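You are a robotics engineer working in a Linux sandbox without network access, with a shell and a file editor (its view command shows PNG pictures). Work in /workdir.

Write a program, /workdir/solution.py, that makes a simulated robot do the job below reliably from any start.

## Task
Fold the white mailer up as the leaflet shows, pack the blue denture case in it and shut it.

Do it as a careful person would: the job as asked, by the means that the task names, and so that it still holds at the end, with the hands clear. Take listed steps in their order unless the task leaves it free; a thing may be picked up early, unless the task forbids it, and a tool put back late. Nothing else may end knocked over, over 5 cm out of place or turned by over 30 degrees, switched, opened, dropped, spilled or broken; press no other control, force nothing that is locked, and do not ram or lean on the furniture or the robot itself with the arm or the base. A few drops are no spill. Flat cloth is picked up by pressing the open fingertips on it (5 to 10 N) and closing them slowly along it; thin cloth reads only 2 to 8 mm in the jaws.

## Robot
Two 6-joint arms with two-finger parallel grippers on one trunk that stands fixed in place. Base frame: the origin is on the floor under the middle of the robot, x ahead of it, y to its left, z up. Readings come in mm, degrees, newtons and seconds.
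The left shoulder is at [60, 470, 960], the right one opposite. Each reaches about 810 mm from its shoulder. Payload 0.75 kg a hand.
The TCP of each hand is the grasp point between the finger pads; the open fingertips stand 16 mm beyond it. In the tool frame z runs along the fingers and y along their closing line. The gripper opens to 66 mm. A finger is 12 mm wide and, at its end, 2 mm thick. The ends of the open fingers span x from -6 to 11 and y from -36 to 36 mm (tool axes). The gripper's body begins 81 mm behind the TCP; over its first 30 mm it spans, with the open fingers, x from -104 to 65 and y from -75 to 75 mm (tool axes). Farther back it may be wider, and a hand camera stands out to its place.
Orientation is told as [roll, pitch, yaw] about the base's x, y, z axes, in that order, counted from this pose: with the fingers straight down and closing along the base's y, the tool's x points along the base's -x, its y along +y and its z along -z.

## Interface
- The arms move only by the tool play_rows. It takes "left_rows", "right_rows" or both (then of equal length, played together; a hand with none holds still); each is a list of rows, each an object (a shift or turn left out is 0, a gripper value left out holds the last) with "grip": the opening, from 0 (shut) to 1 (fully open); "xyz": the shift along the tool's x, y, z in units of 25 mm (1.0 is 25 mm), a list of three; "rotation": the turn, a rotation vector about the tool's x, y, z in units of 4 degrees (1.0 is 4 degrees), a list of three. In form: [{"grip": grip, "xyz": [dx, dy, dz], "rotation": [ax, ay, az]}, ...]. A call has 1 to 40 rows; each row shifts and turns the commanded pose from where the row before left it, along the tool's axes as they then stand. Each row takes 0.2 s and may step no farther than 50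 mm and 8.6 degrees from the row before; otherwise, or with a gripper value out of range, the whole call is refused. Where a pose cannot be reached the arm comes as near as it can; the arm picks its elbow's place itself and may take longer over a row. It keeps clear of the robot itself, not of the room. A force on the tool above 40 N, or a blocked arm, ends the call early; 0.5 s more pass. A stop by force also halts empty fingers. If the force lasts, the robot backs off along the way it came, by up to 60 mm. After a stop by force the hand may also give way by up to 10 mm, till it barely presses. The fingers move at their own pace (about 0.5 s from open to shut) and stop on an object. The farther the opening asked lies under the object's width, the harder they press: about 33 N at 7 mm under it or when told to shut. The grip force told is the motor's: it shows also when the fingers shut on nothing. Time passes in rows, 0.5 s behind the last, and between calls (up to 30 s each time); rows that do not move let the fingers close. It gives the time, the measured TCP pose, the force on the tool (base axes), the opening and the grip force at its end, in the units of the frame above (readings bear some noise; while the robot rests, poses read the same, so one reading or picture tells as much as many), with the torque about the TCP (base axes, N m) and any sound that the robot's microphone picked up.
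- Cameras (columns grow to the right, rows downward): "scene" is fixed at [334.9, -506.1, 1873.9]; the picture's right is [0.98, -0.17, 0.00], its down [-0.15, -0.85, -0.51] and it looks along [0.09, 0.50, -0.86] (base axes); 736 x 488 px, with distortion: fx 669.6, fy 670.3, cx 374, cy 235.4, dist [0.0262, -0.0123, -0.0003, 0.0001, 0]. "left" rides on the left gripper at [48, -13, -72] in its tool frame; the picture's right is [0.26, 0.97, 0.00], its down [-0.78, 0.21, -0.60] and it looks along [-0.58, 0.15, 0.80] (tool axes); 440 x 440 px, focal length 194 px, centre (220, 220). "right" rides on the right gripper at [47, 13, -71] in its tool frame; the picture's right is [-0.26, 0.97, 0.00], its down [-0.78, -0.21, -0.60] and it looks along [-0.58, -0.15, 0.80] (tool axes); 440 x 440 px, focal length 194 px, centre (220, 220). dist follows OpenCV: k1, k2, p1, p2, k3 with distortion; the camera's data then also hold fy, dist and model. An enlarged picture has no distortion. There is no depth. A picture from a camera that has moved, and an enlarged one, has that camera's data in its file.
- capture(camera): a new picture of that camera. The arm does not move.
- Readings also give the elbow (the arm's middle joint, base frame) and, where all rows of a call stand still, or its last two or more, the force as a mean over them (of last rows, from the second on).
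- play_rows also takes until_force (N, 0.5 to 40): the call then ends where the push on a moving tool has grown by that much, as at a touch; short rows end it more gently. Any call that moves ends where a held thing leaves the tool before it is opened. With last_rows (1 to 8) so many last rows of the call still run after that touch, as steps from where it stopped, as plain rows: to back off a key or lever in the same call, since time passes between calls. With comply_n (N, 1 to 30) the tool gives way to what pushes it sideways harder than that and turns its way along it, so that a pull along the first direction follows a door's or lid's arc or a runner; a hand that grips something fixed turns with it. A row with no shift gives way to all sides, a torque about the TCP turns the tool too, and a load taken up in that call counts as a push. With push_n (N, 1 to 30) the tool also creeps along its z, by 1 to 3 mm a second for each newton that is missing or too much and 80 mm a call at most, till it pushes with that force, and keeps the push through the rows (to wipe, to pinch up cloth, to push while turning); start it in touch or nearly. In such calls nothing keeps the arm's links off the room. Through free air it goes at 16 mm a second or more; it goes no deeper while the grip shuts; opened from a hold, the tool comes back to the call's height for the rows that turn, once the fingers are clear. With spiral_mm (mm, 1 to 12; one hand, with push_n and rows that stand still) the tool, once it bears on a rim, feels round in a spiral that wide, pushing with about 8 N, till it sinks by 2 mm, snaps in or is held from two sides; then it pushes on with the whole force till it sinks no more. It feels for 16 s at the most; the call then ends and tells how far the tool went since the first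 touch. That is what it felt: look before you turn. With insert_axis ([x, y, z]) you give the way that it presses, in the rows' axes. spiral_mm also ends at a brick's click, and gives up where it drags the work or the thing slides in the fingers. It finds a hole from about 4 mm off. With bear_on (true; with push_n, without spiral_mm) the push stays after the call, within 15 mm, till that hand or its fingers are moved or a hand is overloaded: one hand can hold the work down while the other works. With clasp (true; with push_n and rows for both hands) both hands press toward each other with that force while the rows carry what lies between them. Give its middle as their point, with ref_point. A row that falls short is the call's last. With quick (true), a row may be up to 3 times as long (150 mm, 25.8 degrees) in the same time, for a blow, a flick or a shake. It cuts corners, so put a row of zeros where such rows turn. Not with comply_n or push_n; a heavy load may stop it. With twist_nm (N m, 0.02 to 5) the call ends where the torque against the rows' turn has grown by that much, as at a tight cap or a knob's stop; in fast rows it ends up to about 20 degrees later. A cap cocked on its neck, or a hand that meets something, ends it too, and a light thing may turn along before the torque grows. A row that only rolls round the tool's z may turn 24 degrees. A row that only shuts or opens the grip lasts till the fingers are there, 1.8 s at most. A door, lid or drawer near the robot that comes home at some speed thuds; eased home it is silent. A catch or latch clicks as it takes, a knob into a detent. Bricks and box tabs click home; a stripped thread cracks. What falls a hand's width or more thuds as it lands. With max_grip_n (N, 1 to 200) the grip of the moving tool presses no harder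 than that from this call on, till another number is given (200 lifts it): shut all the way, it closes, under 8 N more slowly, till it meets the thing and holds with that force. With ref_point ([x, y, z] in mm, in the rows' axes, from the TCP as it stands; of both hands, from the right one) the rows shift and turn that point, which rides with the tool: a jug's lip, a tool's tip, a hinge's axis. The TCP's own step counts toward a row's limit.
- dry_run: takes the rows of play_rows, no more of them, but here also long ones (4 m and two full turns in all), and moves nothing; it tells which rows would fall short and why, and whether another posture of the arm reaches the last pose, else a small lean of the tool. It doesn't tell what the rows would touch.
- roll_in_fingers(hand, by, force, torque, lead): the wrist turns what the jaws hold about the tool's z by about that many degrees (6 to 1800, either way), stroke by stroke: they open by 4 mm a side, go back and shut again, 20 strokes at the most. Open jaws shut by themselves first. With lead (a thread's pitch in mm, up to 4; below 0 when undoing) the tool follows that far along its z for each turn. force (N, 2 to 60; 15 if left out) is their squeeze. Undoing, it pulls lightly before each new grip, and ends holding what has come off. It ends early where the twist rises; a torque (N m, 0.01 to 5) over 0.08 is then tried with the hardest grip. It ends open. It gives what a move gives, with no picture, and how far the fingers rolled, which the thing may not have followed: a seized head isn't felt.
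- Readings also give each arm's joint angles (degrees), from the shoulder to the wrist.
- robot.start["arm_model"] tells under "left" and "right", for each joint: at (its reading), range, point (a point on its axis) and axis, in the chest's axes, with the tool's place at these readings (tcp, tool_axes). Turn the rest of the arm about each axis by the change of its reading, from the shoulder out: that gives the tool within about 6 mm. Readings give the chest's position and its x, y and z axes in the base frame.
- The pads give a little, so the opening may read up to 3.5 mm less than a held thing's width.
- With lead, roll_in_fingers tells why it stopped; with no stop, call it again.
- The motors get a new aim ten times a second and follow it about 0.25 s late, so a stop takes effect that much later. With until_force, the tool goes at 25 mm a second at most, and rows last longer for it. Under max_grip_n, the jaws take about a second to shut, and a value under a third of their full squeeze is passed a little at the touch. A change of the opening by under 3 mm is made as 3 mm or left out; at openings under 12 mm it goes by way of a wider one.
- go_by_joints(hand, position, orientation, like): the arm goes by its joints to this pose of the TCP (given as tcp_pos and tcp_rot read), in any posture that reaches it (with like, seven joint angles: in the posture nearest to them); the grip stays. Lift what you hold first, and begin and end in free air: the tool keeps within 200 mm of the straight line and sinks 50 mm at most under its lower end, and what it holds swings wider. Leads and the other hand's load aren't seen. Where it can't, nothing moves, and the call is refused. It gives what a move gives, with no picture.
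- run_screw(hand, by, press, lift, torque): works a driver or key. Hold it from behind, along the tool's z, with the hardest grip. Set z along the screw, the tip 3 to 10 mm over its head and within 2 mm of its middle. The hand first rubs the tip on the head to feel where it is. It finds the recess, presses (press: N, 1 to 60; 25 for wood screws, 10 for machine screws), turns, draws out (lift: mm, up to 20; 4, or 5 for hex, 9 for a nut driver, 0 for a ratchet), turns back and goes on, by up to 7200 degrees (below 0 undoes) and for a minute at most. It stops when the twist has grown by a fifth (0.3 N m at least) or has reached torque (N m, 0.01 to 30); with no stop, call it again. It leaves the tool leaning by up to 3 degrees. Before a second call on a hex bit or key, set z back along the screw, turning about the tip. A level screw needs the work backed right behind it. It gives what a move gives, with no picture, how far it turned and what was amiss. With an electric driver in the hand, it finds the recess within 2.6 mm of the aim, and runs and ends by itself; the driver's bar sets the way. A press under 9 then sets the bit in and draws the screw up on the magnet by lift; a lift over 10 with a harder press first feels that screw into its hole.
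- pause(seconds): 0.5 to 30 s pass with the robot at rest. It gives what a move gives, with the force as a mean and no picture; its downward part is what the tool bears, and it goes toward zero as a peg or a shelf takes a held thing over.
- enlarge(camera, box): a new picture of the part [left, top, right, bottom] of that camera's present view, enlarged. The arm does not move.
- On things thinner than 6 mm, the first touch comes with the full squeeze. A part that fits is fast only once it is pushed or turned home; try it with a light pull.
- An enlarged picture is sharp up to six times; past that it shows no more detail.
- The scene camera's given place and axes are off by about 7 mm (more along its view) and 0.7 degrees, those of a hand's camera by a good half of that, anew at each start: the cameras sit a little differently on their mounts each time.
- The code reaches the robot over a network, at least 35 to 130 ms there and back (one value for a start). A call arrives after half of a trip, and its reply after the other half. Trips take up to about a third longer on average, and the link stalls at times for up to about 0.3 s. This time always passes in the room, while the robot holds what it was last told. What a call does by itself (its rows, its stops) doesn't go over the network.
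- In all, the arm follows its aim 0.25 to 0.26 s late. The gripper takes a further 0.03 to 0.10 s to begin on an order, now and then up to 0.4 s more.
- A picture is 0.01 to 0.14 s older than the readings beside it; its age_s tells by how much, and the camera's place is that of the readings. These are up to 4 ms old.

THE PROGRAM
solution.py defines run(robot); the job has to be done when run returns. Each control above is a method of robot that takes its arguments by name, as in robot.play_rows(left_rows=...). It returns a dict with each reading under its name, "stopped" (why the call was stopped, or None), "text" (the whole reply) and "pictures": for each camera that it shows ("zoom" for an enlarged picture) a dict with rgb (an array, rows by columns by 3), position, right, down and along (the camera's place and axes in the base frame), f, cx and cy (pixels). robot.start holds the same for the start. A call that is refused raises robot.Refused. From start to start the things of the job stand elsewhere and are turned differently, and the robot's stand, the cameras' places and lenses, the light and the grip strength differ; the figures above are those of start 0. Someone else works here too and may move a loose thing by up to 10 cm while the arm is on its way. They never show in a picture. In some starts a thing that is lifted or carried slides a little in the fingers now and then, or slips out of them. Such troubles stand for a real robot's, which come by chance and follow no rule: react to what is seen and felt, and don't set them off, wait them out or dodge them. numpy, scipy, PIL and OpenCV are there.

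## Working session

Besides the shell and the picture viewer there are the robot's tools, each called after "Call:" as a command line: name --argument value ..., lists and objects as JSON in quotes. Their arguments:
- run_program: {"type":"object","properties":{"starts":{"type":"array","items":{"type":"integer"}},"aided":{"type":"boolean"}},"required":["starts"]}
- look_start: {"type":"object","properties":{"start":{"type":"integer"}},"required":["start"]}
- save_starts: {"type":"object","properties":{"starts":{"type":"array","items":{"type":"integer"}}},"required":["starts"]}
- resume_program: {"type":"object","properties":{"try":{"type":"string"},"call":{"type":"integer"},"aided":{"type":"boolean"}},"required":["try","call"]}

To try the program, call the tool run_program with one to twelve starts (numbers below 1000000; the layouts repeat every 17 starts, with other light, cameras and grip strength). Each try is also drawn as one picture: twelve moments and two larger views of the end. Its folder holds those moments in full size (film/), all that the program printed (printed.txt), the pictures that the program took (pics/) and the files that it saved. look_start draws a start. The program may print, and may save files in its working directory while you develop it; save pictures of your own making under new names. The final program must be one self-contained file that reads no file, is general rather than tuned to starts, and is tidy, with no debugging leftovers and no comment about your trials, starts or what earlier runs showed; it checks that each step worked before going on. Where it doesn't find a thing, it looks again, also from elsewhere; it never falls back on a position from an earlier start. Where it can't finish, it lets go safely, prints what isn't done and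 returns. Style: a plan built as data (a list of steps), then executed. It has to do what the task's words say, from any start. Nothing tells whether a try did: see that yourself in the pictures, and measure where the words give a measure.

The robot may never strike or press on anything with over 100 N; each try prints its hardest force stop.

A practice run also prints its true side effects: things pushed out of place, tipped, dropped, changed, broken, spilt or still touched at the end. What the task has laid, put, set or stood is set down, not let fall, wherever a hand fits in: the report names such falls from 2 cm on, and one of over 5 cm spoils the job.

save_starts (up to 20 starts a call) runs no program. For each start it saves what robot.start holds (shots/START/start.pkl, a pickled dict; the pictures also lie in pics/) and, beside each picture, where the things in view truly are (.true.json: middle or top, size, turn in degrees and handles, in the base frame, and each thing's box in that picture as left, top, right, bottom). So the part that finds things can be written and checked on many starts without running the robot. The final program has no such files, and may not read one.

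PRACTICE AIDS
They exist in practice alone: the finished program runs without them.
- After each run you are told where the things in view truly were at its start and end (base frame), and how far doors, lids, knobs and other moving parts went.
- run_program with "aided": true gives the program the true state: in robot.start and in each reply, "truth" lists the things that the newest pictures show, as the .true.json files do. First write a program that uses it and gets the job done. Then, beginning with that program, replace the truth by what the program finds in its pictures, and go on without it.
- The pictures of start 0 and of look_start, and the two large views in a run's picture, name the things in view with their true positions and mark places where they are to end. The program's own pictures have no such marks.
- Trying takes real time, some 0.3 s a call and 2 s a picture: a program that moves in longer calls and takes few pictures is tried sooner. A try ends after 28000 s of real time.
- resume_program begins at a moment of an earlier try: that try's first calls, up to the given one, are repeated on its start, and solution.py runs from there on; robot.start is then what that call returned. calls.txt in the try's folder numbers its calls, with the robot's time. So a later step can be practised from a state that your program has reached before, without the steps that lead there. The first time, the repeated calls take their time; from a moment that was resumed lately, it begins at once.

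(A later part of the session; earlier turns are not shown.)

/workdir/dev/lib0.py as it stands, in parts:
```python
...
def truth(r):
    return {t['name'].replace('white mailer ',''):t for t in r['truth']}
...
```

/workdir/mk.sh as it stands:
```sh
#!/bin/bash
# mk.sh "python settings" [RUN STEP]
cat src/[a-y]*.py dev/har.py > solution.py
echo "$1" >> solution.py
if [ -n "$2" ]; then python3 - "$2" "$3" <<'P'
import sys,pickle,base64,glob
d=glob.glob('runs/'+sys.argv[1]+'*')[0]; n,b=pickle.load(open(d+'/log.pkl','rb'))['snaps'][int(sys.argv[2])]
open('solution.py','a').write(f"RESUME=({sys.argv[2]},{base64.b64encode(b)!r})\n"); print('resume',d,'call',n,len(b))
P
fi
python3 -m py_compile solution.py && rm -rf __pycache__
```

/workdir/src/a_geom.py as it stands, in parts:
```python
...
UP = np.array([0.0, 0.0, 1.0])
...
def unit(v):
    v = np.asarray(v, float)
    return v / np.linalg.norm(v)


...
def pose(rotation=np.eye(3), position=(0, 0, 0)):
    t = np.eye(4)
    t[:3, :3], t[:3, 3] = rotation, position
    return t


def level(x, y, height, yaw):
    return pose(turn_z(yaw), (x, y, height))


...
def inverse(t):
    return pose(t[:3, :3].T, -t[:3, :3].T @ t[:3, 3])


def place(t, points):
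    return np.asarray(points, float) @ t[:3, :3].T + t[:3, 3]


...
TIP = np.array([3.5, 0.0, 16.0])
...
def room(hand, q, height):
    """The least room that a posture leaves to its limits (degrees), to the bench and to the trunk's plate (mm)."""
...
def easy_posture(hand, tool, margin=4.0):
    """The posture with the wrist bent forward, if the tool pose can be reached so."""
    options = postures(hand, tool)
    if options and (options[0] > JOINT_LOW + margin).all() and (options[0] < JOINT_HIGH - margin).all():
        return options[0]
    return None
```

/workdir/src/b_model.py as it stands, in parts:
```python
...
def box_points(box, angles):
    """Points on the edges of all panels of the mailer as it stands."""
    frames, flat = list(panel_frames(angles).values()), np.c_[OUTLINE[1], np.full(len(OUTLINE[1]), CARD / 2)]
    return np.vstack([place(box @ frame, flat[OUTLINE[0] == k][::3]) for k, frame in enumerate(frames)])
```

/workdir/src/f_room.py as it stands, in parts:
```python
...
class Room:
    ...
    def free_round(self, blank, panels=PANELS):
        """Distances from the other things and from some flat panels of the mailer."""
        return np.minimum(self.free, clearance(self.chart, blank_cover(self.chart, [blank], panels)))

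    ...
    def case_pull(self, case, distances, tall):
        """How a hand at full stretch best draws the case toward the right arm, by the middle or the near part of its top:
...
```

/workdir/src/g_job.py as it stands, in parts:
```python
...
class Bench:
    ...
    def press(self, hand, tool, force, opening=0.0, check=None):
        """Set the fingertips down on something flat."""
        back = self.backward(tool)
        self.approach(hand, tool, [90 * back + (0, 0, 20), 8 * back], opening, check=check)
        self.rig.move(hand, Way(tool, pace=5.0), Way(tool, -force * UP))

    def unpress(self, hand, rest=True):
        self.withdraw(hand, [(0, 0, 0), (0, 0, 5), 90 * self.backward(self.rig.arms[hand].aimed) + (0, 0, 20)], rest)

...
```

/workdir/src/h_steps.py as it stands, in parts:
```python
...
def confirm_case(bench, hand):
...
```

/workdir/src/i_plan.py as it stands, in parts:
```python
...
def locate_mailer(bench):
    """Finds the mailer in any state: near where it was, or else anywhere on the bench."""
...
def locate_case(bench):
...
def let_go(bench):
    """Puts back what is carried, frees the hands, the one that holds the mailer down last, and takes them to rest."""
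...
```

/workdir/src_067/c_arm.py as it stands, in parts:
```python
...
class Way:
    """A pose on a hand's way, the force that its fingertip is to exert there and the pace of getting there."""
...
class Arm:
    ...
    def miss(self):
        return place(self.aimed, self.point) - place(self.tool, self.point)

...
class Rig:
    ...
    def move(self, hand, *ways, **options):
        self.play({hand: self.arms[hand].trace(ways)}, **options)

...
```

```bash
cd /workdir && cat dev/har.py dev/pp.sh dev/ed.py dev/t60.py; ls runs | tail -30; ls runs/072*; cat runs/072*/printed.txt | head -60
```

```text
# ================= development harness
import pickle,time,inspect,base64,zlib,traceback,copy
np.set_printoptions(precision=1,suppress=True,linewidth=220)
USE_TRUTH=True; RESUME=None; STOP=None; AFTER=None
def key(n): return n.replace('white mailer ','').replace('wall top','top').replace(' wall','').replace('lid wing','wing').replace(' flap','')
def short(n): return ''.join(w[0] for w in n.split()) if ' ' in n else n
class Logged:
    def __init__(s,r):
        s._r=r; s.start=r.start; s.Refused=r.Refused; s.log=[]; s.n=0; s.last=r.start; s.truth={}; s.looks=[]; s.shown={}; s.b=None; s.G=None; s.events=[]; s._t(r.start)
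    def _t(s,r):
        for t in r.get('truth',[]): s.truth[key(t['name'])]=t
    def state(s):
        d={short(k):round(t['now']) for k,t in s.truth.items() if 'now' in t}
        for k,n in(('white mailer','M'),('blue denture case','C')):
            if k in s.truth: t=s.truth[k]; d[n]=tuple(round(v) for v in(*t['centre'],t['yaw'],t['tilt']))
        return d
    def __getattr__(s,name):
        f=getattr(s._r,name)
        def call(**kw):
            r=f(**kw); s.n+=1; s._t(r)
            if 'left_tcp_pos' in r: s.last=r
            fr=[x for x in inspect.stack(0)[1:] if x.function not in('<lambda>','<genexpr>','play','take','call')]; fr=fr[:[x.function for x in fr].index('carry_out')] if any(x.function=='carry_out' for x in fr) else fr[:2]
            fr=[x for x in fr if x.function not in('act','move','dev_close','dev_track','close_up','follow_together','sweep','dev_cal')]; where='<'.join(x.function for x in fr[:2])
            s.log.append(dict(n=s.n,name=name,kw=kw,where=where,reply={k:v for k,v in r.items() if k!='pictures'}))
            extra=[l for l in r['text'].split('\n') if l and not l.startswith(('time_s','left_','right_','chest','left joints','right joints','stops so far'))]
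            if name in('capture','enlarge') or extra and 'as much as was asked' in extra[0]: extra=''
            d=s.state(); ch=' '.join(f'{k}={v}'.replace(' ','') for k,v in d.items() if s.shown.get(k)!=v); s.shown=d; arms=''
            if s.b is not None and s.b.box is not None and name=='play_rows':
                iB=inverse(s.b.box)
                for h in s.b.busy:
                    a=copy.copy(s.b.rig.arms[h]); a.read(r); arms+=f" {h[0]}:e{iB[:3,:3]@-a.miss()} F{(iB[:3,:3]@a.force).round()} w{a.width:.0f}"
            print(f'[{s.n}] {s.last["time_s"]:.0f}s {name[:4]} {where}{arms} {ch}',*(['>>',extra] if extra else []))
            if extra: s.events.append(f'{s.n}:{extra[0][:50]}')
            return r
        return call
def true_box(L):
    m=L.truth['white mailer']; return level(*m['centre'][:2],740.,m['yaw'])
real_track=getattr(Eyes,'track',None); real_cal=calibrate; real_close=Eyes.close_up
def dev_close(self,*a):
    v=real_close(self,*a); self.last_view=(self.rig.robot.n,v); return v
Eyes.close_up=dev_close
def dev_track(self,box,angles,creases):
    L=self.rig.robot; t0=time.process_time()
    if real_track: got=real_track(self,box,angles,creases)
    else: got=None; self.close_up(box_points(box,angles))
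    n,v=self.last_view; true=None
    if 'white mailer' in L.truth: true=(L.G@true_box(L),{**angles,**{k:t['now'] for k,t in L.truth.items() if k in angles and 'now' in t}})
    L.looks.append(dict(n=n,frame=v.frame,box=box,angles=dict(angles),creases=creases,arms={h:(a.joints,a.width) for h,a in self.rig.arms.items()},true=true,got=got,busy=set(L.b.busy),where=L.log[-1]['where'],tilt=L.truth.get('white mailer',{}).get('tilt'),case=L.truth.get('blue denture case')))
    if got and true:
        D=inverse(true[0])@got[0]; print('    track err',D[:2,3],round(bearing(D[:,0]),1),{short(k):round(got[1][k]-true[1][k]) for k in angles if k in creases or abs(got[1][k]-true[1][k])>10},f'q{got[2]:.2f}',round(time.process_time()-t0,1))
    elif got: print('    track',got[0][:2,3],round(bearing(got[0][:,0]),1),{short(k):round(got[1][k]) for k in creases},f'q{got[2]:.2f}')
    r=true if USE_TRUTH else got
    return r[0],dict(r[1]),1. if USE_TRUTH else r[2]
Eyes.track=dev_track
def dev_cal(b,count):
    real_cal(b,count); L=b.rig.robot
    if 'white mailer' in L.truth: L.G=b.box@inverse(true_box(L))
    print('   cal',len(b.eyes.sights),len(b.eyes.lies),b.box[:3,3],round(bearing(b.box[:,0]),1),*[a.offsets for a in b.rig.arms.values()])
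for s_ in PLAN:
    if s_.act is real_cal: s_.act=dev_cal
real_see=Bench.see_case
def dev_see(self,view):
    ok=real_see(self,view); L=self.rig.robot; c=L.truth.get('blue denture case')
    if ok and c and L.G is not None:
        D=inverse(L.G@level(*c['centre'][:2],740,c['yaw']))@self.case; print('    case err',D[:2,3],round(float(wrap(2*bearing(D[:,0]))/2)))
    else: print('    case seen',ok)
    return ok
Bench.see_case=dev_see
ACTS=[]; FAULTS=[]; BEFORE=None
real_play=Rig.play
def play(self,*a,**k):
    real_play(self,*a,**k)
    if FAULTS and self.robot.log[-1]['where'].startswith(FAULTS[0][0]):
        FAULTS[0][1]-=1
        if FAULTS[0][1]<=0: f=FAULTS.pop(0); print('  !!! injected',f); raise Failure('injected')
Rig.play=play
def _wrap(step,tag):
    f=step.act
    def act(*a): ACTS.append(tag); print('  -- act',tag,step.name); return f(*a)
    step.act=act
for k_,s_ in enumerate(PLAN): _wrap(s_,k_)
_wrap(ASLANT,'E'); _wrap(CLEAR_OF_FLAPS,'C')
def snapshot(b):
    L=b.rig.robot; e=copy.copy(b.eyes); e.rig=None; e.last_view=None; e.__dict__.pop('recent',None)
    def slim(v): v=copy.copy(v); v.rgb=v.grey=None; return v
    e.scene=slim(e.scene); e.lenses={h:slim(v) for h,v in e.lenses.items()}; e.sights=[]; e.scene_views=[]
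    R=copy.copy(b.room)
    if R: R.chart=copy.copy(R.chart); R.chart.rgb=R.chart.light=R.chart.slope=None; R.free=R.free.round(); R.known=R.known.round()
    def plain(o):
        if isinstance(o,(View,Chart,Room,Eyes,Arm)): return ('OBJ',type(o).__name__,{k:plain(v) for k,v in vars(o).items()})
        if isinstance(o,dict): return {k:plain(v) for k,v in o.items()}
        return o
    return zlib.compress(pickle.dumps(plain(dict(eyes=e,room=R,arms=b.rig.arms,box=b.box,case=b.case,angles=b.angles,bent=b.bent,G=getattr(L,'G',None),n=L.n,truth=L.truth))))
def restore(L,blob):
    def rich(o):
        if isinstance(o,tuple) and len(o)==3 and isinstance(o[0],str) and o[0]=='OBJ':
            x=globals()[o[1]].__new__(globals()[o[1]]); x.__dict__.update({k:rich(v) for k,v in o[2].items()}); return x
        if isinstance(o,dict): return {k:rich(v) for k,v in o.items()}
        return o
    View.on_hand=False
    S=rich(pickle.loads(zlib.decompress(base64.b64decode(blob)))); b=Bench.__new__(Bench); b.rig=Rig.__new__(Rig); b.rig.robot=L; b.rig.arms=S['arms']; b.eyes=S['eyes']; b.eyes.rig=b.rig
    b.room,b.box,b.case,b.angles,b.busy=S['room'],S['box'],S['case'],dict(S['angles']),set(); b.pressed={h for h in HANDS if is_locked(b.angles,h)}; b.clicks_before={h:-(h in b.pressed) for h in HANDS}; b.taken_from=None; b.troubles=(Failure,L.Refused); b.room and b.room.__dict__.setdefault('slant',b.room.overhang); b.rig.clicks=b.rig.calls=0; b.unsure=[]; b.seen_at=b.case_seen_at=None; b.bent=S.get('bent',{k for k,v in b.angles.items() if abs(v)>8}|{'lid'}); L.G=S['G']; L.n=S['n']; L.truth={**S['truth'],**L.truth}; return b
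def run(robot):
    L=Logged(robot); snaps={}; done=[]; first=0; t0=time.process_time()
    try:
        if RESUME: first=RESUME[0]; b=restore(L,RESUME[1])
        else: b=Bench(L)
        L.b=b
        if BEFORE: BEFORE(b)
        for k,step in list(enumerate(PLAN))[first:STOP]:
            snaps[k]=(L.n,snapshot(b)); n0=L.n; print(f'==== {k} {step.name} at call {L.n}'); ACTS.clear()
            trouble=carry_out(b,step); done.append(f'{k}@{n0}'+('' if ACTS==[k] else '('+','.join(map(str,ACTS))+')'))
            if k==2 and b.room: print('   room',b.room.overhang[:2,3],round(bearing(b.room.overhang[:,0]),1),b.room.work[:2,3])
            if trouble: done.append('FAILED '+step.name+': '+trouble); break
        else:
            snaps[k+1]=(L.n,snapshot(b))
            if AFTER: AFTER(b)
    except Exception: traceback.print_exc(); done.append('CRASH '+traceback.format_exc()[-400:])
    finally:
        pickle.dump(dict(log=L.log,looks=L.looks,snaps=snaps),open('log.pkl','wb'))
        print(' '*2500); print(*done,'| calls',L.n,'t',round(L.last['time_s']),'cpu',round(time.process_time()-t0),'|',*[e for e in L.events if 'click' not in e][-6:])
#!/bin/bash
# pp.sh RUN firststep laststep : compact log
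d=$(ls -d runs/$1* | head -1)
sed -n "/==== $2 /,/==== $(( ${3:-$2} + 1 )) /p" $d/printed.txt | grep -v -E "^ *$|settle<| enla | capt |rest[^=]*$|travel[^=]*$|approach[^=]*$" | sed -E 's/ [0-9]+s (play|paus) / /; s/  +/ /g; s/\[ /[/g; s/\. / /g; s/\.\]/]/g; s/ w0//g' | ( [ -n "$4" ] && sed -E "s/ $4:e\[[^]]*\] F\[[^]]*\]( w[0-9]+)?//" || cat ) | cut -c1-200
def sub(f,a,b,n=1):
    f=f if '/' in f else __import__('glob').glob('/workdir/src/'+f+'*.py')[0]
    s=open(f).read(); assert a in s,(f,a); open(f,'w').write(s.replace(a,b) if n==0 else s.replace(a,b,n))
def cut(f,a,b,new):
    f=f if '/' in f else __import__('glob').glob('/workdir/src/'+f+'*.py')[0]
    s=open(f).read(); i=s.index(a); j=s.index(b,i+1) if b else len(s); open(f,'w').write(s[:i]+new+s[j:])
import sys
exec(open('/workdir/dev/dry.py').read())
import copy,time
run_=sys.argv[1]; chance=np.random.default_rng(int(sys.argv[2]))
real_drag,real_lift=drag_case,lift_case
def confirm_case(b,h): pass
def holds_case(b,h): return True
def drag_case(b,goal,first,hand,opening): real_drag(b,goal,first,hand,opening); b.case=goal; DID.append(('pull' if opening<20 else 'slide')+hand[0])
def lift_case(b,goal,grip): real_lift(b,goal,grip); b.case=goal; DID.append('lift')
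n=0
while n<int(sys.argv[3]):
    b=load(run_,15); b.room.slant=b.room.overhang; L=dry(b); DID=[]
    r=chance.uniform(690,770); a=np.radians(chance.uniform(22,52)); b.case=level(60+r*np.cos(a),-470+r*np.sin(a),b.room.height,chance.uniform(-90,90))
    if b.room.gap(b.room.free,b.case,CASE_RING)<3: continue
    n+=1; c0=b.case; t0=time.process_time()
    try:
        for k in range(7):
            if way_to_box(b,b.case,box_points(b.box,b.angles)): DID.append('OK'); break
            if np.linalg.norm(b.box[:2,3]-b.room.work[:2,3])>25: carry_to(b,b.room.work); DID.append('work')
            fetch_case(b)
    except Failure as e: DID.append(str(e))
    print(round(r),c0[:2,3].round(),round(bearing(c0[:,0])),DID,'room',round(min([x[2] for x in L]+[99])),'cpu',round(time.process_time()-t0),flush=True)
066_start35
066_start36
066_start39
066_start41
066_start45
066_start46
066_start49
067_start47
067_start50
067_start56
067_start57
067_start63
067_start66
068_start47
069_start51
069_start54
070_start1003
070_start1004
070_start1005
070_start1006
070_start1009
070_start1010
070_start1011
070_start1012
070_start1014
070_start1017
071_start1004
071_start1010
071_start1011
072_start1004
calls.txt
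film
film.png
log.pkl
pics
printed.txt
solution.py
[449] 959s play rest lfe=89 lo=90 lt=95 front=90 rfe=89 li=84 ri=85 rt=94 ro=90 lbe=89 back=89 rbe=89 lw=2 lid=-9 rw=0 tuck=65 M=(400,60,741,-76,0) C=(701,-89,754,90,0)
[450] 960s go_b jump<attempt 
[451] 960s play rest 
[452] 961s go_b jump<attempt 
==== 15 pack the case at call 452
[453] 961s enla near<track 
    track err [ 0.7 -0.2] 0.0 {} q0.44 0.6
[454] 961s capt overview<lookouts 
[455] 961s enla locate_case<is_packed 
    case err [-1.5  0.7] 0
  -- act 15 pack the case
[456] 970s play travel<approach 
[457] 970s capt hand_view<confirm_case 
    case err [0.9 0.4] 2
[458] 972s play approach<press r:e[ 1.4 -1.1 -0.5] F[ 2. -4.  2.] w14 
[459] 973s play settle<approach r:e[-0.5  0.6  0.7] F[ 3. -4.  2.] w14 
[460] 974s play press<drag_case r:e[-3.1 -1.1 -0.2] F[ 2. -4. 12.] w14 
[461] 975s play follow<drag_case r:e[  3.3 -12.2 -26.1] F[-2.  6. -3.] w14 C=(702,-89,754,91,0)
[462] 976s play follow<drag_case r:e[ 0.3 -3.7 -9.9] F[-2.  5. -3.] w14 
[463] 978s play follow<drag_case r:e[-0.5 -3.7 -8.9] F[-1.  4. -4.] w14 
[464] 978s play follow<drag_case r:e[ 1.  -3.4 -9. ] F[-2.  4. -3.] w14 
[465] 979s play follow<drag_case r:e[ 1.5 -3.6 -8.2] F[-1.  4. -3.] w14 
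[466] 981s play withdraw<unpress r:e[-1.6  0.5 -0.9] F[-1.  4. -3.] w14 
[467] 986s play rest<withdraw 
[468] 986s enla near<track 
    track err [ 0.8 -0.3] 0.0 {} q0.45 0.6
[469] 986s capt overview<lookouts 
[470] 986s enla locate_case<is_packed 
    case err [-1.5  1.4] 0
  -- act 15 pack the case
[471] 995s play travel<approach 
[472] 995s capt hand_view<confirm_case 
    case err [-0.3  0.7] 0
[473] 996s play approach<press r:e[ 2.6 -3.2  0.9] F[ 2. -6.  2.] w14 
[474] 997s play settle<approach r:e[-0.3  1.4 -1.7] F[ 3. -5.  3.] w14 
[475] 998s play settle<approach r:e[-0.7  1.2 -1. ] F[-2.  5. -3.] w14 
[476] 999s play press<drag_case r:e[-3.1 -1.1  0.4] F[ 1. -3. 11.] w14 
[477] 1000s play follow<drag_case r:e[  3.9 -11.2 -25.8] F[-2.  6. -4.] w14 C=(703,-89,754,91,0)
[478] 1002s play follow<drag_case r:e[  0.1  -4.6 -12.4] F[-2.  5. -3.] w14 
[479] 1003s play follow<drag_case r:e[ -0.   -4.6 -10.1] F[-2.  4. -4.] w14 
[480] 1004s play follow<drag_case r:e[ 0.8 -4.5 -9.9] F[-1.  4. -3.] w14 
[481] 1005s play follow<drag_case r:e[ 2.3 -4.7 -9.2] F[-1.  2. -3.] w14 
[482] 1007s play withdraw<unpress r:e[-1.8  2.2  0.7] F[-2.  4. -2.] w14 
[483] 1011s play rest<withdraw 
[484] 1011s enla near<track 
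    track err [ 0.8 -0.3] 0.0 {} q0.45 0.6
[485] 1011s capt overview<lookouts 
[486] 1011s enla locate_case<is_packed 
    case err [-1.5  1.6] 0
  -- act 15 pack the case
[487] 1020s play travel<approach 
[488] 1020s capt hand_view<confirm_case 
    case err [-0.  0.] 1
[489] 1022s play approach<press r:e[ 0.7 -2.3  1. ] F[ 2. -5.  2.] w14 
[490] 1023s play settle<approach r:e[ 0.6  0.8 -0.2] F[ 2. -3.  1.] w14 
[491] 1024s play press<drag_case r:e[-1.6  0.4 -0.4] F[ 1. -3. 13.] w14 
[492] 1025s play follow<drag_case r:e[  3.3 -10.7 -26.7] F[-3.  4. -3.] w14 
[493] 1026s play follow<drag_case r:e[  0.6  -6.  -13.6] F[-2.  5. -3.] w14 
[494] 1028s play follow<drag_case r:e[ -0.2  -4.3 -11.7] F[-2.  5. -3.] w14 
[495] 1028s play follow<drag_case r:e[  0.9  -5.4 -12.9] F[-1.  1. -2.] w14 
```

```bash
cd /workdir && cat src/a_geom.py | sed -n 95,262p; grep -n "CASE_" src/b_model.py src/e_ashape.py src/d_eye.py | head -30
```

```text
    y = unit(np.asarray(closing, float) - z * (z @ closing))
    return np.stack([cross(y, z), y, z], 1)


def slant(heading, lean):
    """Direction that leans from straight down toward a heading."""
    h, a = np.radians([heading, lean])
    return np.array([np.cos(h) * np.sin(a), np.sin(h) * np.sin(a), -np.cos(a)])


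def attitude(heading, lean, roll):
    """Tool axes: fingers leaning from straight down toward a heading; at no roll they close across it."""
    return turn_z(heading) @ turn_y(180 - lean) @ turn_z(roll)


def blend(a, b, share):
    step = rotation_vector(a[:3, :3].T @ b[:3, :3])
    return pose(a[:3, :3] @ from_rotation_vector(step * share), a[:3, 3] + (b[:3, 3] - a[:3, 3]) * share)


def gap(a, b):
    """Distance and angle between two poses."""
    return np.linalg.norm(a[:3, 3] - b[:3, 3]), np.linalg.norm(rotation_vector(a[:3, :3].T @ b[:3, :3]))


TOOL_DOWN = np.diag([-1.0, 1.0, -1.0])


def read_pose(reply, hand):
    angles = Rotation.from_euler("xyz", reply[hand + "_tcp_rot"], degrees=True)
    return pose(angles.as_matrix() @ TOOL_DOWN, reply[hand + "_tcp_pos"])


def told_angles(t):
    return Rotation.from_matrix(t[:3, :3] @ TOOL_DOWN).as_euler("xyz", degrees=True)


# ---------------------------------------------------------------- the arms' kinematics

SHOULDER = {"left": np.array([60.0, 470.0, 960.0]), "right": np.array([60.0, -470.0, 960.0])}
UPPER_ARM = np.array([59.5, 0.0, 300.0])
FOREARM = 300.0
WRIST_TO_TCP = 200.0
JOINT_LOW = np.array([-175.0, -104.0, 2.0, -175.0, -105.0, -175.0])
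JOINT_HIGH = np.array([175.0, 70.0, 178.0, 175.0, 126.0, 175.0])


def chain(hand, q):
    """Tool pose, and a point and an axis for each joint."""
    base = turn_z(q[0])
    shoulder = SHOULDER[hand]
    elbow = shoulder + base @ turn_y(q[1]) @ UPPER_ARM
    fore = base @ turn_y(q[1] + q[2])
    wrist = elbow + FOREARM * fore[:, 2]
    rolled = fore @ turn_z(q[3])
    tool = rolled @ turn_y(q[4]) @ turn_z(q[5])
    points = np.array([shoulder, shoulder, elbow, wrist, wrist, wrist])
    axes = np.array([UP, base[:, 1], base[:, 1], fore[:, 2], rolled[:, 1], tool[:, 2]])
    return pose(tool, wrist + WRIST_TO_TCP * tool[:, 2]), points, axes


def forward(hand, q):
    return chain(hand, q)[0]


def postures(hand, t):
    """The two wrist postures that give a tool pose; none where the arm is too short."""
    w = t[:3, 3] - WRIST_TO_TCP * t[:3, 2] - SHOULDER[hand]
    out, upper = np.hypot(w[0], w[1]), np.linalg.norm(UPPER_ARM)
    bend = (w @ w - upper ** 2 - FOREARM ** 2) / (2 * upper * FOREARM)
    if abs(bend) >= 1:
        return []
    bend, offset = np.arccos(bend), np.arctan2(UPPER_ARM[0], UPPER_ARM[2])
    lift = np.arctan2(out, w[2]) - np.arctan2(FOREARM * np.sin(bend), upper + FOREARM * np.cos(bend))
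    arm = np.degrees([np.arctan2(w[1], w[0]), lift - offset, bend + offset])
    m = (turn_z(arm[0]) @ turn_y(arm[1] + arm[2])).T @ t[:3, :3]
    a, b, c = np.degrees([np.arctan2(m[1, 2], m[0, 2]), np.arccos(np.clip(m[2, 2], -1, 1)),
                          np.arctan2(m[2, 1], -m[2, 0])])
    return [np.r_[arm, a, b, c], np.r_[arm, wrap(a + 180), -b, wrap(c + 180)]]


def nearest_posture(hand, t, near):
    options = [near + wrap(q - near) for q in postures(hand, t)]
    return min(options, key=lambda q: np.abs(q - near).sum()) if options else None


def gravity_torques(hand, q):
    tool, points, axes = chain(hand, q)
    shoulder, elbow, wrist = points[0], points[2], points[3]
    masses = ((0.8, shoulder + 0.68 * (elbow - shoulder), 2), (0.74, elbow + 0.62 * (wrist - elbow), 3),
              (0.85, wrist + 80 * tool[:3, 2], 5))
    total = np.zeros(6)
    for mass, centre, joints in masses:
        lever = (centre - points[:joints]) / 1000.0
        total[:joints] += 9.81 * mass * (axes[:joints, 1] * lever[:, 0] - axes[:joints, 0] * lever[:, 1])
    return total


# ---------------------------------------------------------------- the fingers

TIP = np.array([3.5, 0.0, 16.0])


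def fingertip(finger, opening):
    """The inner edge of a fingertip; finger is +1 or -1 along the tool's y, or 0 for the middle between both."""
    return TIP + (0.0, finger * opening / 2, 0.0)


def finger_edges(finger, opening, depths=np.arange(0.0, 68.0, 1.0)):
    """Points along the four long edges of one finger, or of both."""
    lows, highs = -2.0 - 0.397 * depths, 9.5 + 0.287 * depths
    inner, outer = opening / 2 + 0.096 * depths, opening / 2 + np.minimum(2.0 + 0.445 * depths, 25.0)
    return np.vstack([np.stack([x, s * y, TIP[2] - depths], 1)
                      for s in ([finger] if finger else [-1, 1]) for x in (lows, highs) for y in (inner, outer)])


HAND_BOXES = np.array([[(-19, 19), (-75, 75), (-102, -74)], [(-116, 12), (-28, 28), (-137, -93)],
                       [(19, 65), (-38, 38), (-100, -70)], [(-29, 29), (-29, 29), (-225, -134)],
                       [(-22, 24), (-50, 50), (-74, -25)]], float)
HAND_BODY = np.vstack([np.stack(np.meshgrid(*(np.linspace(*span, 3) for span in box)), -1).reshape(-1, 3)
                       for box in HAND_BOXES[:4]])
PLATE_X, PLATE_Z = 185.0, 833.0
ARM_RADIUS = 32.0


def hand_gap(tool, points, opening=None):
    """The distance between the hand's body, with the fingers if their opening is given, and the nearest of some points."""
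    boxes, local = HAND_BOXES, place(inverse(tool), points)[:, None]
    if opening is not None:
        boxes = np.vstack([boxes, [[(-12, 17), (-opening / 2 - 12, opening / 2 + 12), (-25, TIP[2])]]])
    return np.linalg.norm(np.maximum(np.maximum(boxes[..., 0] - local, local - boxes[..., 1]), 0), axis=2).min()


def arm_points(hand, q):
    """Points of the hand's body, and points along the middle of the links."""
    tool, joints, _ = chain(hand, q)
    return place(tool, HAND_BODY), np.vstack([np.linspace(joints[3], joints[2], 8), np.linspace(joints[2], joints[0], 6)])


def room(hand, q, height):
    """The least room that a posture leaves to its limits (degrees), to the bench and to the trunk's plate (mm)."""
    body, links = arm_points(hand, q)

    def off_plate(points):
        return np.maximum(points[:, 0] - PLATE_X, points[:, 2] - PLATE_Z).min()

    return min((q - JOINT_LOW).min(), (JOINT_HIGH - q).min(), q[2] - 15.0, q[4] - 6.0, 135.0 - abs(q[3]),
               body[:, 2].min() - height, off_plate(body) - 5.0, off_plate(links[:10]) - ARM_RADIUS - 5.0)


def within_reach(hand, tool, point):
    """The tool pose itself or, where the arm is too short for it, the same leant a little about its working point."""
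    pivot = place(tool, point)
    axis = unit(cross(tool[:3, 2], pivot - SHOULDER[hand]))
    for degrees in np.arange(0.0, 16.0, 0.5):
        r = turn(axis, degrees)
        leant = pose(r, pivot - r @ pivot) @ tool
        if any(q[1] < JOINT_HIGH[1] - 4.5 and q[2] > 20 for q in postures(hand, leant)):
            return leant
    return tool


def easy_posture(hand, tool, margin=4.0):
    """The posture with the wrist bent forward, if the tool pose can be reached so."""
    options = postures(hand, tool)
    if options and (options[0] > JOINT_LOW + margin).all() and (options[0] < JOINT_HIGH - margin).all():
        return options[0]
    return None
src/d_eye.py:196:CASE_WIDTH, CASE_LENGTH, CASE_HEIGHT = 56.0, 80.0, 28.0
src/d_eye.py:202:    middles = np.sign(ring) * (CASE_WIDTH / 2 - corner, CASE_LENGTH / 2 - corner)
src/d_eye.py:204:                      for inset, z in ((2.5, 0.5), (0.0, 4.0), (0.0, CASE_HEIGHT - 4.0), (3.0, CASE_HEIGHT))])
src/d_eye.py:207:CASE_HULL = case_hull()
src/d_eye.py:238:        return view.pixels(place(case_at(x), CASE_HULL)) @ compass
src/d_eye.py:242:        outermost = CASE_HULL[spans(x).argmax(0)]
src/d_eye.py:243:        shown, foot = ~hidden(place(case_at(x), outermost)), outermost[:, 2] < CASE_HEIGHT / 2
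```

```bash
cd /workdir && grep -h -B3 -A8 "press<drag_case\|press<slide_case" runs/067_start*/printed.txt runs/071_*/printed.txt | grep -E "drag_case|slide_case" | head -60 | cut -c1-170; cat dev/dry.py
```

```text
[67] 134s play press<slide_case r:e[-1.3 -1.6  0.4] F[-4. -6. 13.] w38 C=(568,19,754,71,0)
[68] 135s play follow<slide_case r:e[ 14.1 -11.8   1.2] F[2. 4. 5.] w38 C=(584,-15,754,86,0)
[69] 136s play follow<slide_case r:e[ 13.7 -12.6   1. ] F[-1. -3.  7.] w38 C=(584,-16,754,87,0)
[513] 945s play press<slide_case r:e[1.1 2.1 1.2] F[ 2. -3. 12.] w38 C=(585,-14,754,87,0)
[514] 946s play follow<slide_case r:e[-3.2 -1.5  1.2] F[-2.  7.  5.] w38 C=(559,-23,754,91,0)
[515] 948s play follow<slide_case r:e[-1.9 -0.5  0.8] F[-2.  7.  6.] w38 C=(539,-36,754,94,0)
[516] 949s play follow<slide_case r:e[0.3 2.1 1.4] F[-4.  6.  5.] w38 C=(521,-51,754,97,0)
[517] 950s play follow<slide_case r:e[1.5 1.  1.4] F[-3.  6.  6.] w38 C=(499,-64,754,101,0)
[518] 951s play follow<slide_case r:e[0.6 0.6 1.1] F[-3.  5.  7.] w38 C=(477,-76,754,105,0)
[519] 952s play follow<slide_case r:e[1.  2.  1.2] F[-2.  6.  9.] w38 C=(457,-88,754,108,0)
[520] 953s play follow<slide_case r:e[0.1 1.4 1. ] F[-2.  5.  9.] w38 C=(442,-96,754,111,0)
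[521] 954s play follow<slide_case r:e[0.1 1.1 1. ] F[-1.  4. 10.] w38 
[66] 134s play press<slide_case r:e[ 1.2 -1.9  0. ] F[ 2. -3. 11.] w38 C=(498,42,754,-58,0)
[67] 135s play follow<slide_case r:e[11.7 -1.  -0.5] F[-3. -2. 12.] w38 C=(527,21,754,-59,0)
[68] 137s play follow<slide_case r:e[ 4.9 -1.6 -0.2] F[-2. -2. 11.] w38 C=(544,12,754,-58,0)
[69] 138s play follow<slide_case r:e[ 0.1 -1.1 -0.4] F[-2. -5. 12.] w38 C=(562,2,754,-57,0)
[70] 139s play follow<slide_case r:e[ 2.  -0.3  0. ] F[-2. -4. 10.] w38 C=(578,-8,754,-57,0)
[71] 140s play follow<slide_case r:e[3.6 0.5 0.1] F[-2. -2. 10.] w38 C=(579,-9,754,-57,0)
[502] 932s play press<slide_case r:e[ 1.6 -2.   0.5] F[-1. -2. 11.] w38 
[503] 933s play follow<slide_case r:e[ 5.6 -2.6  0.2] F[-3.  7.  6.] w38 C=(562,-35,754,-76,0)
[504] 934s play follow<slide_case r:e[ 3.1 -0.1  0.2] F[-1.  5.  6.] w38 C=(545,-48,754,-81,0)
[505] 935s play follow<slide_case r:e[1.  0.6 0.3] F[-2.  6.  4.] w38 C=(527,-62,754,-85,0)
[506] 936s play follow<slide_case r:e[ 1.1  2.7 -0.2] F[0. 4. 7.] w38 C=(511,-78,754,-88,0)
[507] 938s play follow<slide_case r:e[ 3.8 -1.   0.1] F[-1.  4.  8.] w38 C=(490,-97,754,-90,0)
[508] 939s play follow<slide_case r:e[ 4.2 -1.6 -0.2] F[0. 4. 9.] w37 C=(471,-113,754,-94,0)
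[509] 940s play follow<slide_case r:e[ 3.   0.3 -0.1] F[-2.  4.  8.] w38 C=(467,-117,754,-94,0)
[510] 940s play follow<slide_case r:e[ 2.3 -0.9  0.2] F[-1.  5.  7.] w38 C=(465,-117,754,-94,0)
[65] 135s play press<slide_case l:e[-1.8 -1.2 -1.6] F[-1. -1. 11.] w38 
[66] 136s play follow<slide_case l:e[  1.  -10.7  -1.7] F[-7. -1. 11.] w38 C=(576,3,754,112,0)
[67] 138s play follow<slide_case l:e[ 0.5 -4.  -1.7] F[-8. -0.  9.] w38 C=(579,-18,754,113,0)
[68] 138s play follow<slide_case l:e[ 2.6 -4.4 -2.1] F[1. 1. 9.] w38 C=(579,-20,754,113,0)
[516] 948s play press<slide_case r:e[ 0.6 -0.1  0.9] F[-0.  0. 13.] w38 
[517] 949s play follow<slide_case r:e[8.  2.5 1.1] F[-4.  6.  7.] w38 C=(579,-49,754,110,0)
[518] 950s play follow<slide_case r:e[ 3.5  2.5 -0.2] F[-3.  6.  6.] w38 C=(570,-67,754,106,0)
[519] 951s play follow<slide_case r:e[ 1.8 -0.2  0.7] F[-3.  5.  5.] w38 C=(560,-89,754,103,0)
[520] 953s play follow<slide_case r:e[0.6 0.2 0.5] F[-3.  6.  7.] w38 C=(553,-111,754,100,0)
[521] 954s play follow<slide_case r:e[0.5 1.  0.4] F[-3.  6.  7.] w38 C=(547,-134,754,97,0)
[522] 954s play follow<slide_case r:e[ 1.6 -0.5  0.9] F[-2.  4.  7.] w38 C=(546,-136,754,97,0)
[65] 133s play press<slide_case r:e[ 0.7 -1.4 -1.9] F[-0. -4. 12.] w38 C=(552,9,754,140,0)
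[66] 134s play follow<slide_case r:e[15.  -7.6 -1.2] F[-1.  4.  6.] w38 C=(579,-22,754,138,0)
[67] 136s play follow<slide_case r:e[ 2.1 -2.4 -2. ] F[-3. -7. 11.] w38 C=(591,-27,754,141,0)
[68] 136s play follow<slide_case r:e[-0.9 -0.7 -1.8] F[-3. -5. 12.] w38 C=(595,-29,754,142,0)
[69] 137s play follow<slide_case r:e[-1.1 -0.4 -1.7] F[-4. -4. 12.] w38 C=(596,-29,754,142,0)
[498] 911s play press<slide_case r:e[ 2.2 -2.8 -2. ] F[ 2. -6.  9.] w38 
[499] 912s play follow<slide_case r:e[ 4.4 -3.2 -1.9] F[-2.  7.  5.] w38 C=(580,-51,754,134,0)
[500] 913s play follow<slide_case r:e[ 2.  -3.  -2.3] F[-2.  7.  4.] w38 C=(563,-68,754,124,0)
[501] 914s play follow<slide_case r:e[-1.  -1.5 -1.3] F[-2.  6.  4.] w38 C=(545,-85,754,119,0)
[502] 915s play follow<slide_case r:e[ 0.3 -0.1 -1.1] F[-2.  5.  2.] w38 C=(528,-105,754,113,0)
[503] 916s play follow<slide_case r:e[-1.1 -1.1 -0.9] F[-3.  5.  2.] w38 C=(515,-117,754,110,0)
[504] 917s play follow<slide_case r:e[ 0.2 -2.  -1.1] F[-1.  3.  2.] w38 C=(514,-118,754,110,0)
[65] 131s play press<slide_case l:e[-1.6  1.5 -0.4] F[-5. -2. 12.] w38 
[66] 132s play follow<slide_case l:e[-1.6 -1.6 -0.5] F[-7. -1. 11.] w38 C=(536,76,754,98,0)
[67] 134s play follow<slide_case l:e[-0.4 -1.3 -0.1] F[-7. -1. 11.] w38 C=(546,52,754,102,0)
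[68] 135s play follow<slide_case l:e[-0.8 -1.4  0. ] F[-7. -1. 10.] w38 C=(556,30,754,106,0)
[69] 136s play follow<slide_case l:e[ 0.7 -1.7 -0.6] F[-6. -0. 11.] w38 C=(566,5,754,110,0)
[70] 137s play follow<slide_case l:e[-0.7 -0.3 -0.7] F[-7. -2. 11.] w38 C=(569,-1,754,110,0)
[71] 138s play follow<slide_case l:e[ 0.3 -0.5 -0.7] F[-7. -1. 11.] w38 C=(570,-2,754,110,0)
[515] 961s play press<slide_case r:e[ 1.9 -0.3 -0.7] F[ 0. -2. 10.] w38 
[516] 962s play follow<slide_case r:e[ 1.5 -1.3 -0.1] F[-3.  7.  5.] w38 C=(552,-20,754,111,0)
[517] 963s play follow<slide_case r:e[ 1.2 -0.3 -0.7] F[-3.  6.  4.] w38 C=(535,-37,754,110,0)
exec(open('/workdir/dev/snap.py').read())
import inspect
def dry(b,obst=None):
    LOG=[]; b.pressed=set(); b.clicks_before=dict.fromkeys(HANDS,0); b.taken_from=None; b.rig.clicks=b.rig.calls=0; b.unsure=[]; b.bent=set(CREASES); b.seen_at=b.case_seen_at=None
    def play(traces,**o):
        w=[x.function for x in inspect.stack(0)[1:6] if x.function not in('move','sweep','follow_together')][:2]
        for h,tr in traces.items():
            a=b.rig.arms[h]; a.rows(tr); a.reading=a.goal-a.offsets; a.width=a.opening; o_=b.rig.arms[OTHER[h]]
            def pts(h,q): B,L=arm_points(h,q); return np.vstack([B,L[:8],place(forward(h,q),finger_edges(0,30,np.arange(0,68,10.)))])
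            Q=pts(o_.hand,o_.goal)
            LOG.append(('<'.join(w),h[0],min(room(h,q,700) for q,_,_ in tr),min(np.linalg.norm(pts(h,q)[:,None]-Q,axis=2).min() for q,_,_ in tr),
                        min(np.linalg.norm(pts(h,q)[:,None]-obst,axis=2).min() for q,_,_ in tr) if obst is not None else 99,tr[-1][0]))
    b.rig.play=play; b.wait=lambda s:None; b.look=lambda:None; b.confirm=lambda *a:None
    return LOG
def report(name,LOG):
    if LOG: print(name,*[f'| {t} {min(LOG,key=lambda r:r[k])[k]:.0f} {min(LOG,key=lambda r:r[k])[1]}:{min(LOG,key=lambda r:r[k])[0]}' for k,t in((2,'room'),(3,'arms'),(4,'obst'))])
    LOG.clear()
```

```bash
cd /workdir && cat > dev/x1.py <<'P'
USE_TRUTH=False; STOP=15
def BEFORE(b):
    let_go(b); L=b.rig.robot
    for force,step,lean_f in ((8,3,0.0),(12,3,0.0),(12,3,0.3)):
        locate_mailer(b); locate_case(b)
        goal,first,hand=b.room.case_pull(b.case,b.room.free_round(b.box,["floor"]),box_points(b.box,b.angles))
        start=b.case; arm=b.rig.arms[hand]
        print('EXP',force,step,lean_f,hand,'tip in case',place(inverse(start)@first,TIP),'dir',(inverse(start)@goal)[:2,3],'z',first[:3,2],'q',easy_posture(hand,first))
        b.press(hand,first,force,14.,lambda: confirm_case(b,hand))
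        d=unit(goal[:3,3]-start[:3,3])
        for k in range(1,11):
            b.rig.move(hand,Way(pose(first[:3,:3],first[:3,3]+k*step*d),force*(lean_f*d-UP)))
            c=L.truth['blue denture case']; C=L.G@level(*c['centre'][:2],740,c['yaw'])
            print('      tip in true case',place(inverse(C)@arm.tool,TIP),'dq',(arm.joints-arm.goal).round(2),c['centre'],c['tilt'])
            if arm.miss()[2]>8: break
        b.unpress(hand)
P
./mk.sh "$(cat dev/x1.py)" 071_start1004 15
```

```text
resume runs/071_start1004 call 448 276568
```

Call:
resume_program --try "runs/070_start1004" --call 504 --aided true

```text
start 1004: the program ran to its end; ended at 1009 s after 43 calls; force stops 0; side effects: none; picture: runs/073_start1004/film.png
truly, at the start (base frame, mm): white mailer middle [362.0, 41.0, 741.0], turned -64.0 degrees; blue denture case middle [624.0, -137.0, 754.0], turned 70.0 degrees; white mailer inside top [365.0, 42.0, 743.0], turned -64.0 degrees; white mailer left front ear middle [250.0, 94.0, 741.0], turned to -0.0 degrees (shut 90.0, open 0.0); white mailer left outer wall middle [315.0, 135.0, 741.0], turned to -0.0 degrees (shut 90.0, open 0.0); white mailer left wall top middle [302.0, 162.0, 741.0], turned to -0.0 degrees (shut 90.0, open 0.0); white mailer front wall middle [292.0, 6.0, 741.0], turned to 0.0 degrees (shut 90.0, open 0.0); white mailer right front ear middle [336.0, -80.0, 741.0], turned to -0.0 degrees (shut 90.0, open 0.0); white mailer left inner wall middle [289.0, 188.0, 741.0], turned to -0.0 degrees (shut 90.0, open 0.0); white mailer right inner wall middle [434.0, -106.0, 741.0], turned to -0.0 degrees (shut 90.0, open 0.0); white mailer right wall top middle [421.0, -80.0, 741.0], turned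 to -0.0 degrees (shut 90.0, open 0.0); white mailer right outer wall middle [408.0, -54.0, 741.0], turned to -0.0 degrees (shut 90.0, open 0.0); white mailer left back ear middle [387.0, 162.0, 741.0], turned to 0.0 degrees (shut 90.0, open 0.0); white mailer back wall middle [432.0, 75.0, 741.0], turned to -0.0 degrees (shut 90.0, open 0.0); white mailer right back ear middle [473.0, -13.0, 741.0], turned to 0.0 degrees (shut 90.0, open 0.0); white mailer left lid wing middle [463.0, 186.0, 741.0], turned to 0.0 degrees (shut 90.0, open 0.0)
truly, at the end (base frame, mm): white mailer middle [400.0, 60.0, 741.0], turned -76.0 degrees; blue denture case middle [709.0, -83.0, 754.0], turned 89.0 degrees; white mailer inside top [403.0, 61.0, 743.0], turned -76.0 degrees; white mailer left lid wing middle [437.0, 158.0, 845.0], turned to 2.5 degrees (shut 90.0, open 0.0); white mailer tuck flap middle [449.0, 72.0, 906.0], turned to 65.1 degrees (shut 90.0, open 0.0); white mailer left wall top middle [381.0, 133.0, 794.0], turned to 94.7 degrees (shut 90.0, open 0.0); white mailer left outer wall middle [380.0, 136.0, 768.0], turned to 89.5 degrees (shut 90.0, open 0.0); white mailer left inner wall middle [382.0, 129.0, 768.0], turned to 84.5 degrees (shut 90.0, open 0.0); white mailer lid middle [458.0, 75.0, 844.0], turned to -9.3 degrees (shut 90.0, open 0.0); white mailer back wall middle [450.0, 72.0, 768.0], turned to 89.4 degrees (shut 90.0, open 0.0); white mailer front wall middle [349.0, 47.0, 768.0], turned to 89.5 degrees (shut 90.0, open 0.0)
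truly, parts that move: white mailer left front ear turns from 90 (shut) to 0 (open) degrees: -0 at the start, -0 to 89.4 on the way, 89.4 at the end; white mailer left outer wall turns from 90 (shut) to 0 (open) degrees: -0 at the start, -0 to 89.5 on the way, 89.5 at the end; white mailer left wall top turns from 90 (shut) to 0 (open) degrees: -0 at the start, -0 to 94.7 on the way, 94.7 at the end; white mailer front wall turns from 90 (shut) to 0 (open) degrees: 0 at the start, 0 to 89.5 on the way, 89.5 at the end; white mailer right front ear turns from 90 (shut) to 0 (open) degrees: -0 at the start, -0 to 89.4 on the way, 89.4 at the end; white mailer left inner wall turns from 90 (shut) to 0 (open) degrees: -0 at the start, -0 to 84.5 on the way, 84.5 at the end; white mailer right inner wall turns from 90 (shut) to 0 (open) degrees: -0 at the start, -0 to 84.7 on the way, 84.7 at the end; white mailer right wall top turns from 90 (shut) to 0 (open) degrees: -0 at the start, -0 to 94.5 on the way, 94.5 at the end
                                                                                                                                                                                                                                                                                                                                                                                                                                                                                                                                                                                                                                                                                                                                                                                                                                                                                                                                                                                                                                                                                                                                                                                                                                                                                                                                                                                                                   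                                                                                                                                                                                                                                                                                                                                                                                                                                                                                                                                                                                                                                                                                                                                                                                                                                                                                                                          
CRASH Traceback (most recent call last):
  File "solution.py", line 2666, in run
    snaps[k+1]=(L.n,snapshot(b))
          ^
UnboundLocalError: cannot access local variable 'k' where it is not associated with a value
 | calls 491 t 1009 cpu 2 |
```

```bash
cd /workdir && grep -v "^ *$" runs/073_start1004/printed.txt | grep -v -E "enla|capt|settle|rest|travel" | cut -c1-220 | head -90
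```

```text
[450] 960s go_b jump<attempt 
[452] 961s go_b jump<attempt 
    track err [ 0.8 -0.3] 0.0 {} q0.44 0.5
    case err [-1.5  0.7] 0
EXP 8 3 0.0 right tip in case [-14.9  24.5  32.9] dir [-40.6  68.9] z [ 0.8  0.1 -0.6] q [ 37.7  62.1  57.  -67.3  28.2  85.1]
    case err [0.2 0.2] 1
[458] 967s play approach r:e[ 1.6 -2.3 -1. ] F[ 3. -5.  2.] w14 
[461] 970s play press r:e[-0.4 -2.3  0.2] F[-0. -2. 10.] w14 
[462] 971s play BEFORE r:e[-0.3 -3.3 -0.8] F[-1.  4.  5.] w14 
      tip in true case [-18.5  30.9  32. ] dq [ 0.  -0.5  0.4  2.5  0.1  0.5] [701.0, -89.0, 754.0] 0
[463] 972s play BEFORE r:e[ 0.  -2.8 -0.6] F[-1.  3.  4.] w14 
      tip in true case [-20.3  33.   32.3] dq [-0.  -0.4  0.2  2.8  0.2  0.2] [701.0, -89.0, 754.0] 0
[464] 972s play BEFORE r:e[ 0.8 -5.9 -6.5] F[-1.  1.  0.] w14 C=(703,-89,754,91,0)
      tip in true case [-22.6  40.8  26.4] dq [ 0.  -0.2  0.6  3.3  0.3  0.1] [703.0, -89.0, 754.0] 0
[465] 973s play BEFORE r:e[  1.3  -8.  -13.8] F[-1.  3. -1.] w14 
      tip in true case [-25.1  45.3  19. ] dq [0.1 0.4 0.6 3.3 0.2 0.1] [703.0, -89.0, 754.0] 0
[466] 975s play withdraw r:e[-0.6  0.5 -0.3] F[-2.  5. -3.] w14 
    track err [ 0.8 -0.3] 0.0 {} q0.45 0.5
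    case err [-1.2  0.8] 0
EXP 12 3 0.0 right tip in case [-14.9  24.5  32.9] dir [-40.1  69.2] z [ 0.5  0.7 -0.6] q [ 22.5  62.5  56.1  66.5  28.3 -84.2]
    case err [0.4 1.4] 0
[473] 985s play approach r:e[ 0.4 -2.7  0.9] F[ 1. -6.  2.] w14 
[476] 988s play press r:e[ 3.6 -0.2 -0.2] F[ 1. -1. 15.] w14 
[477] 988s play BEFORE r:e[ 3.5 -1.3  0.3] F[-0.  2.  9.] w14 
      tip in true case [-21.1  28.5  33.1] dq [-0.1 -0.4 -0.3 -4.8  0.4  0.1] [703.0, -89.0, 754.0] 0
[478] 989s play BEFORE r:e[  5.8 -11.2 -21. ] F[-1.  2.  1.] w14 C=(705,-87,754,90,0)
      tip in true case [-29.8  41.7  11.9] dq [-0.1  0.6  1.  -5.1  0.4 -0.6] [705.0, -87.0, 754.0] 0
[479] 991s play withdraw r:e[-0.9  1.9  1.7] F[-0.  5. -2.] w14 C=(706,-87,754,90,0)
    track err [ 0.8 -0.3] -0.0 {} q0.45 0.5
    case err [-0.8  1.3] 0
EXP 12 3 0.3 right tip in case [-14.9  24.5  32.9] dir [-41.   68.7] z [ 0.5  0.7 -0.6] q [ 22.7  63.3  54.4  65.   28.7 -82.5]
    case err [ 2.6 -0.6] 0
[486] 1001s play approach r:e[-1.  -1.7 -0.2] F[ 1. -6.  2.] w14 
[488] 1003s play press r:e[ 5.7  2.1 -0.1] F[ 1. -3. 16.] w14 
[489] 1004s play BEFORE r:e[  7.7 -11.2 -21.7] F[-1. -0.  1.] w14 C=(709,-83,754,89,0)
      tip in true case [-32.1  39.9  11.2] dq [-0.3  0.7  0.6 -6.4  1.1 -0.4] [709.0, -83.0, 754.0] 0
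[490] 1006s play withdraw r:e[0.8 3.1 1.4] F[ 1.  6. -2.] w14 
Traceback (most recent call last):
  File "solution.py", line 2666, in run
    snaps[k+1]=(L.n,snapshot(b))
          ^
UnboundLocalError: cannot access local variable 'k' where it is not associated with a value
CRASH Traceback (most recent call last):
  File "solution.py", line 2666, in run
    snaps[k+1]=(L.n,snapshot(b))
          ^
UnboundLocalError: cannot access local variable 'k' where it is not associated with a value
 | calls 491 t 1009 cpu 2 |
```

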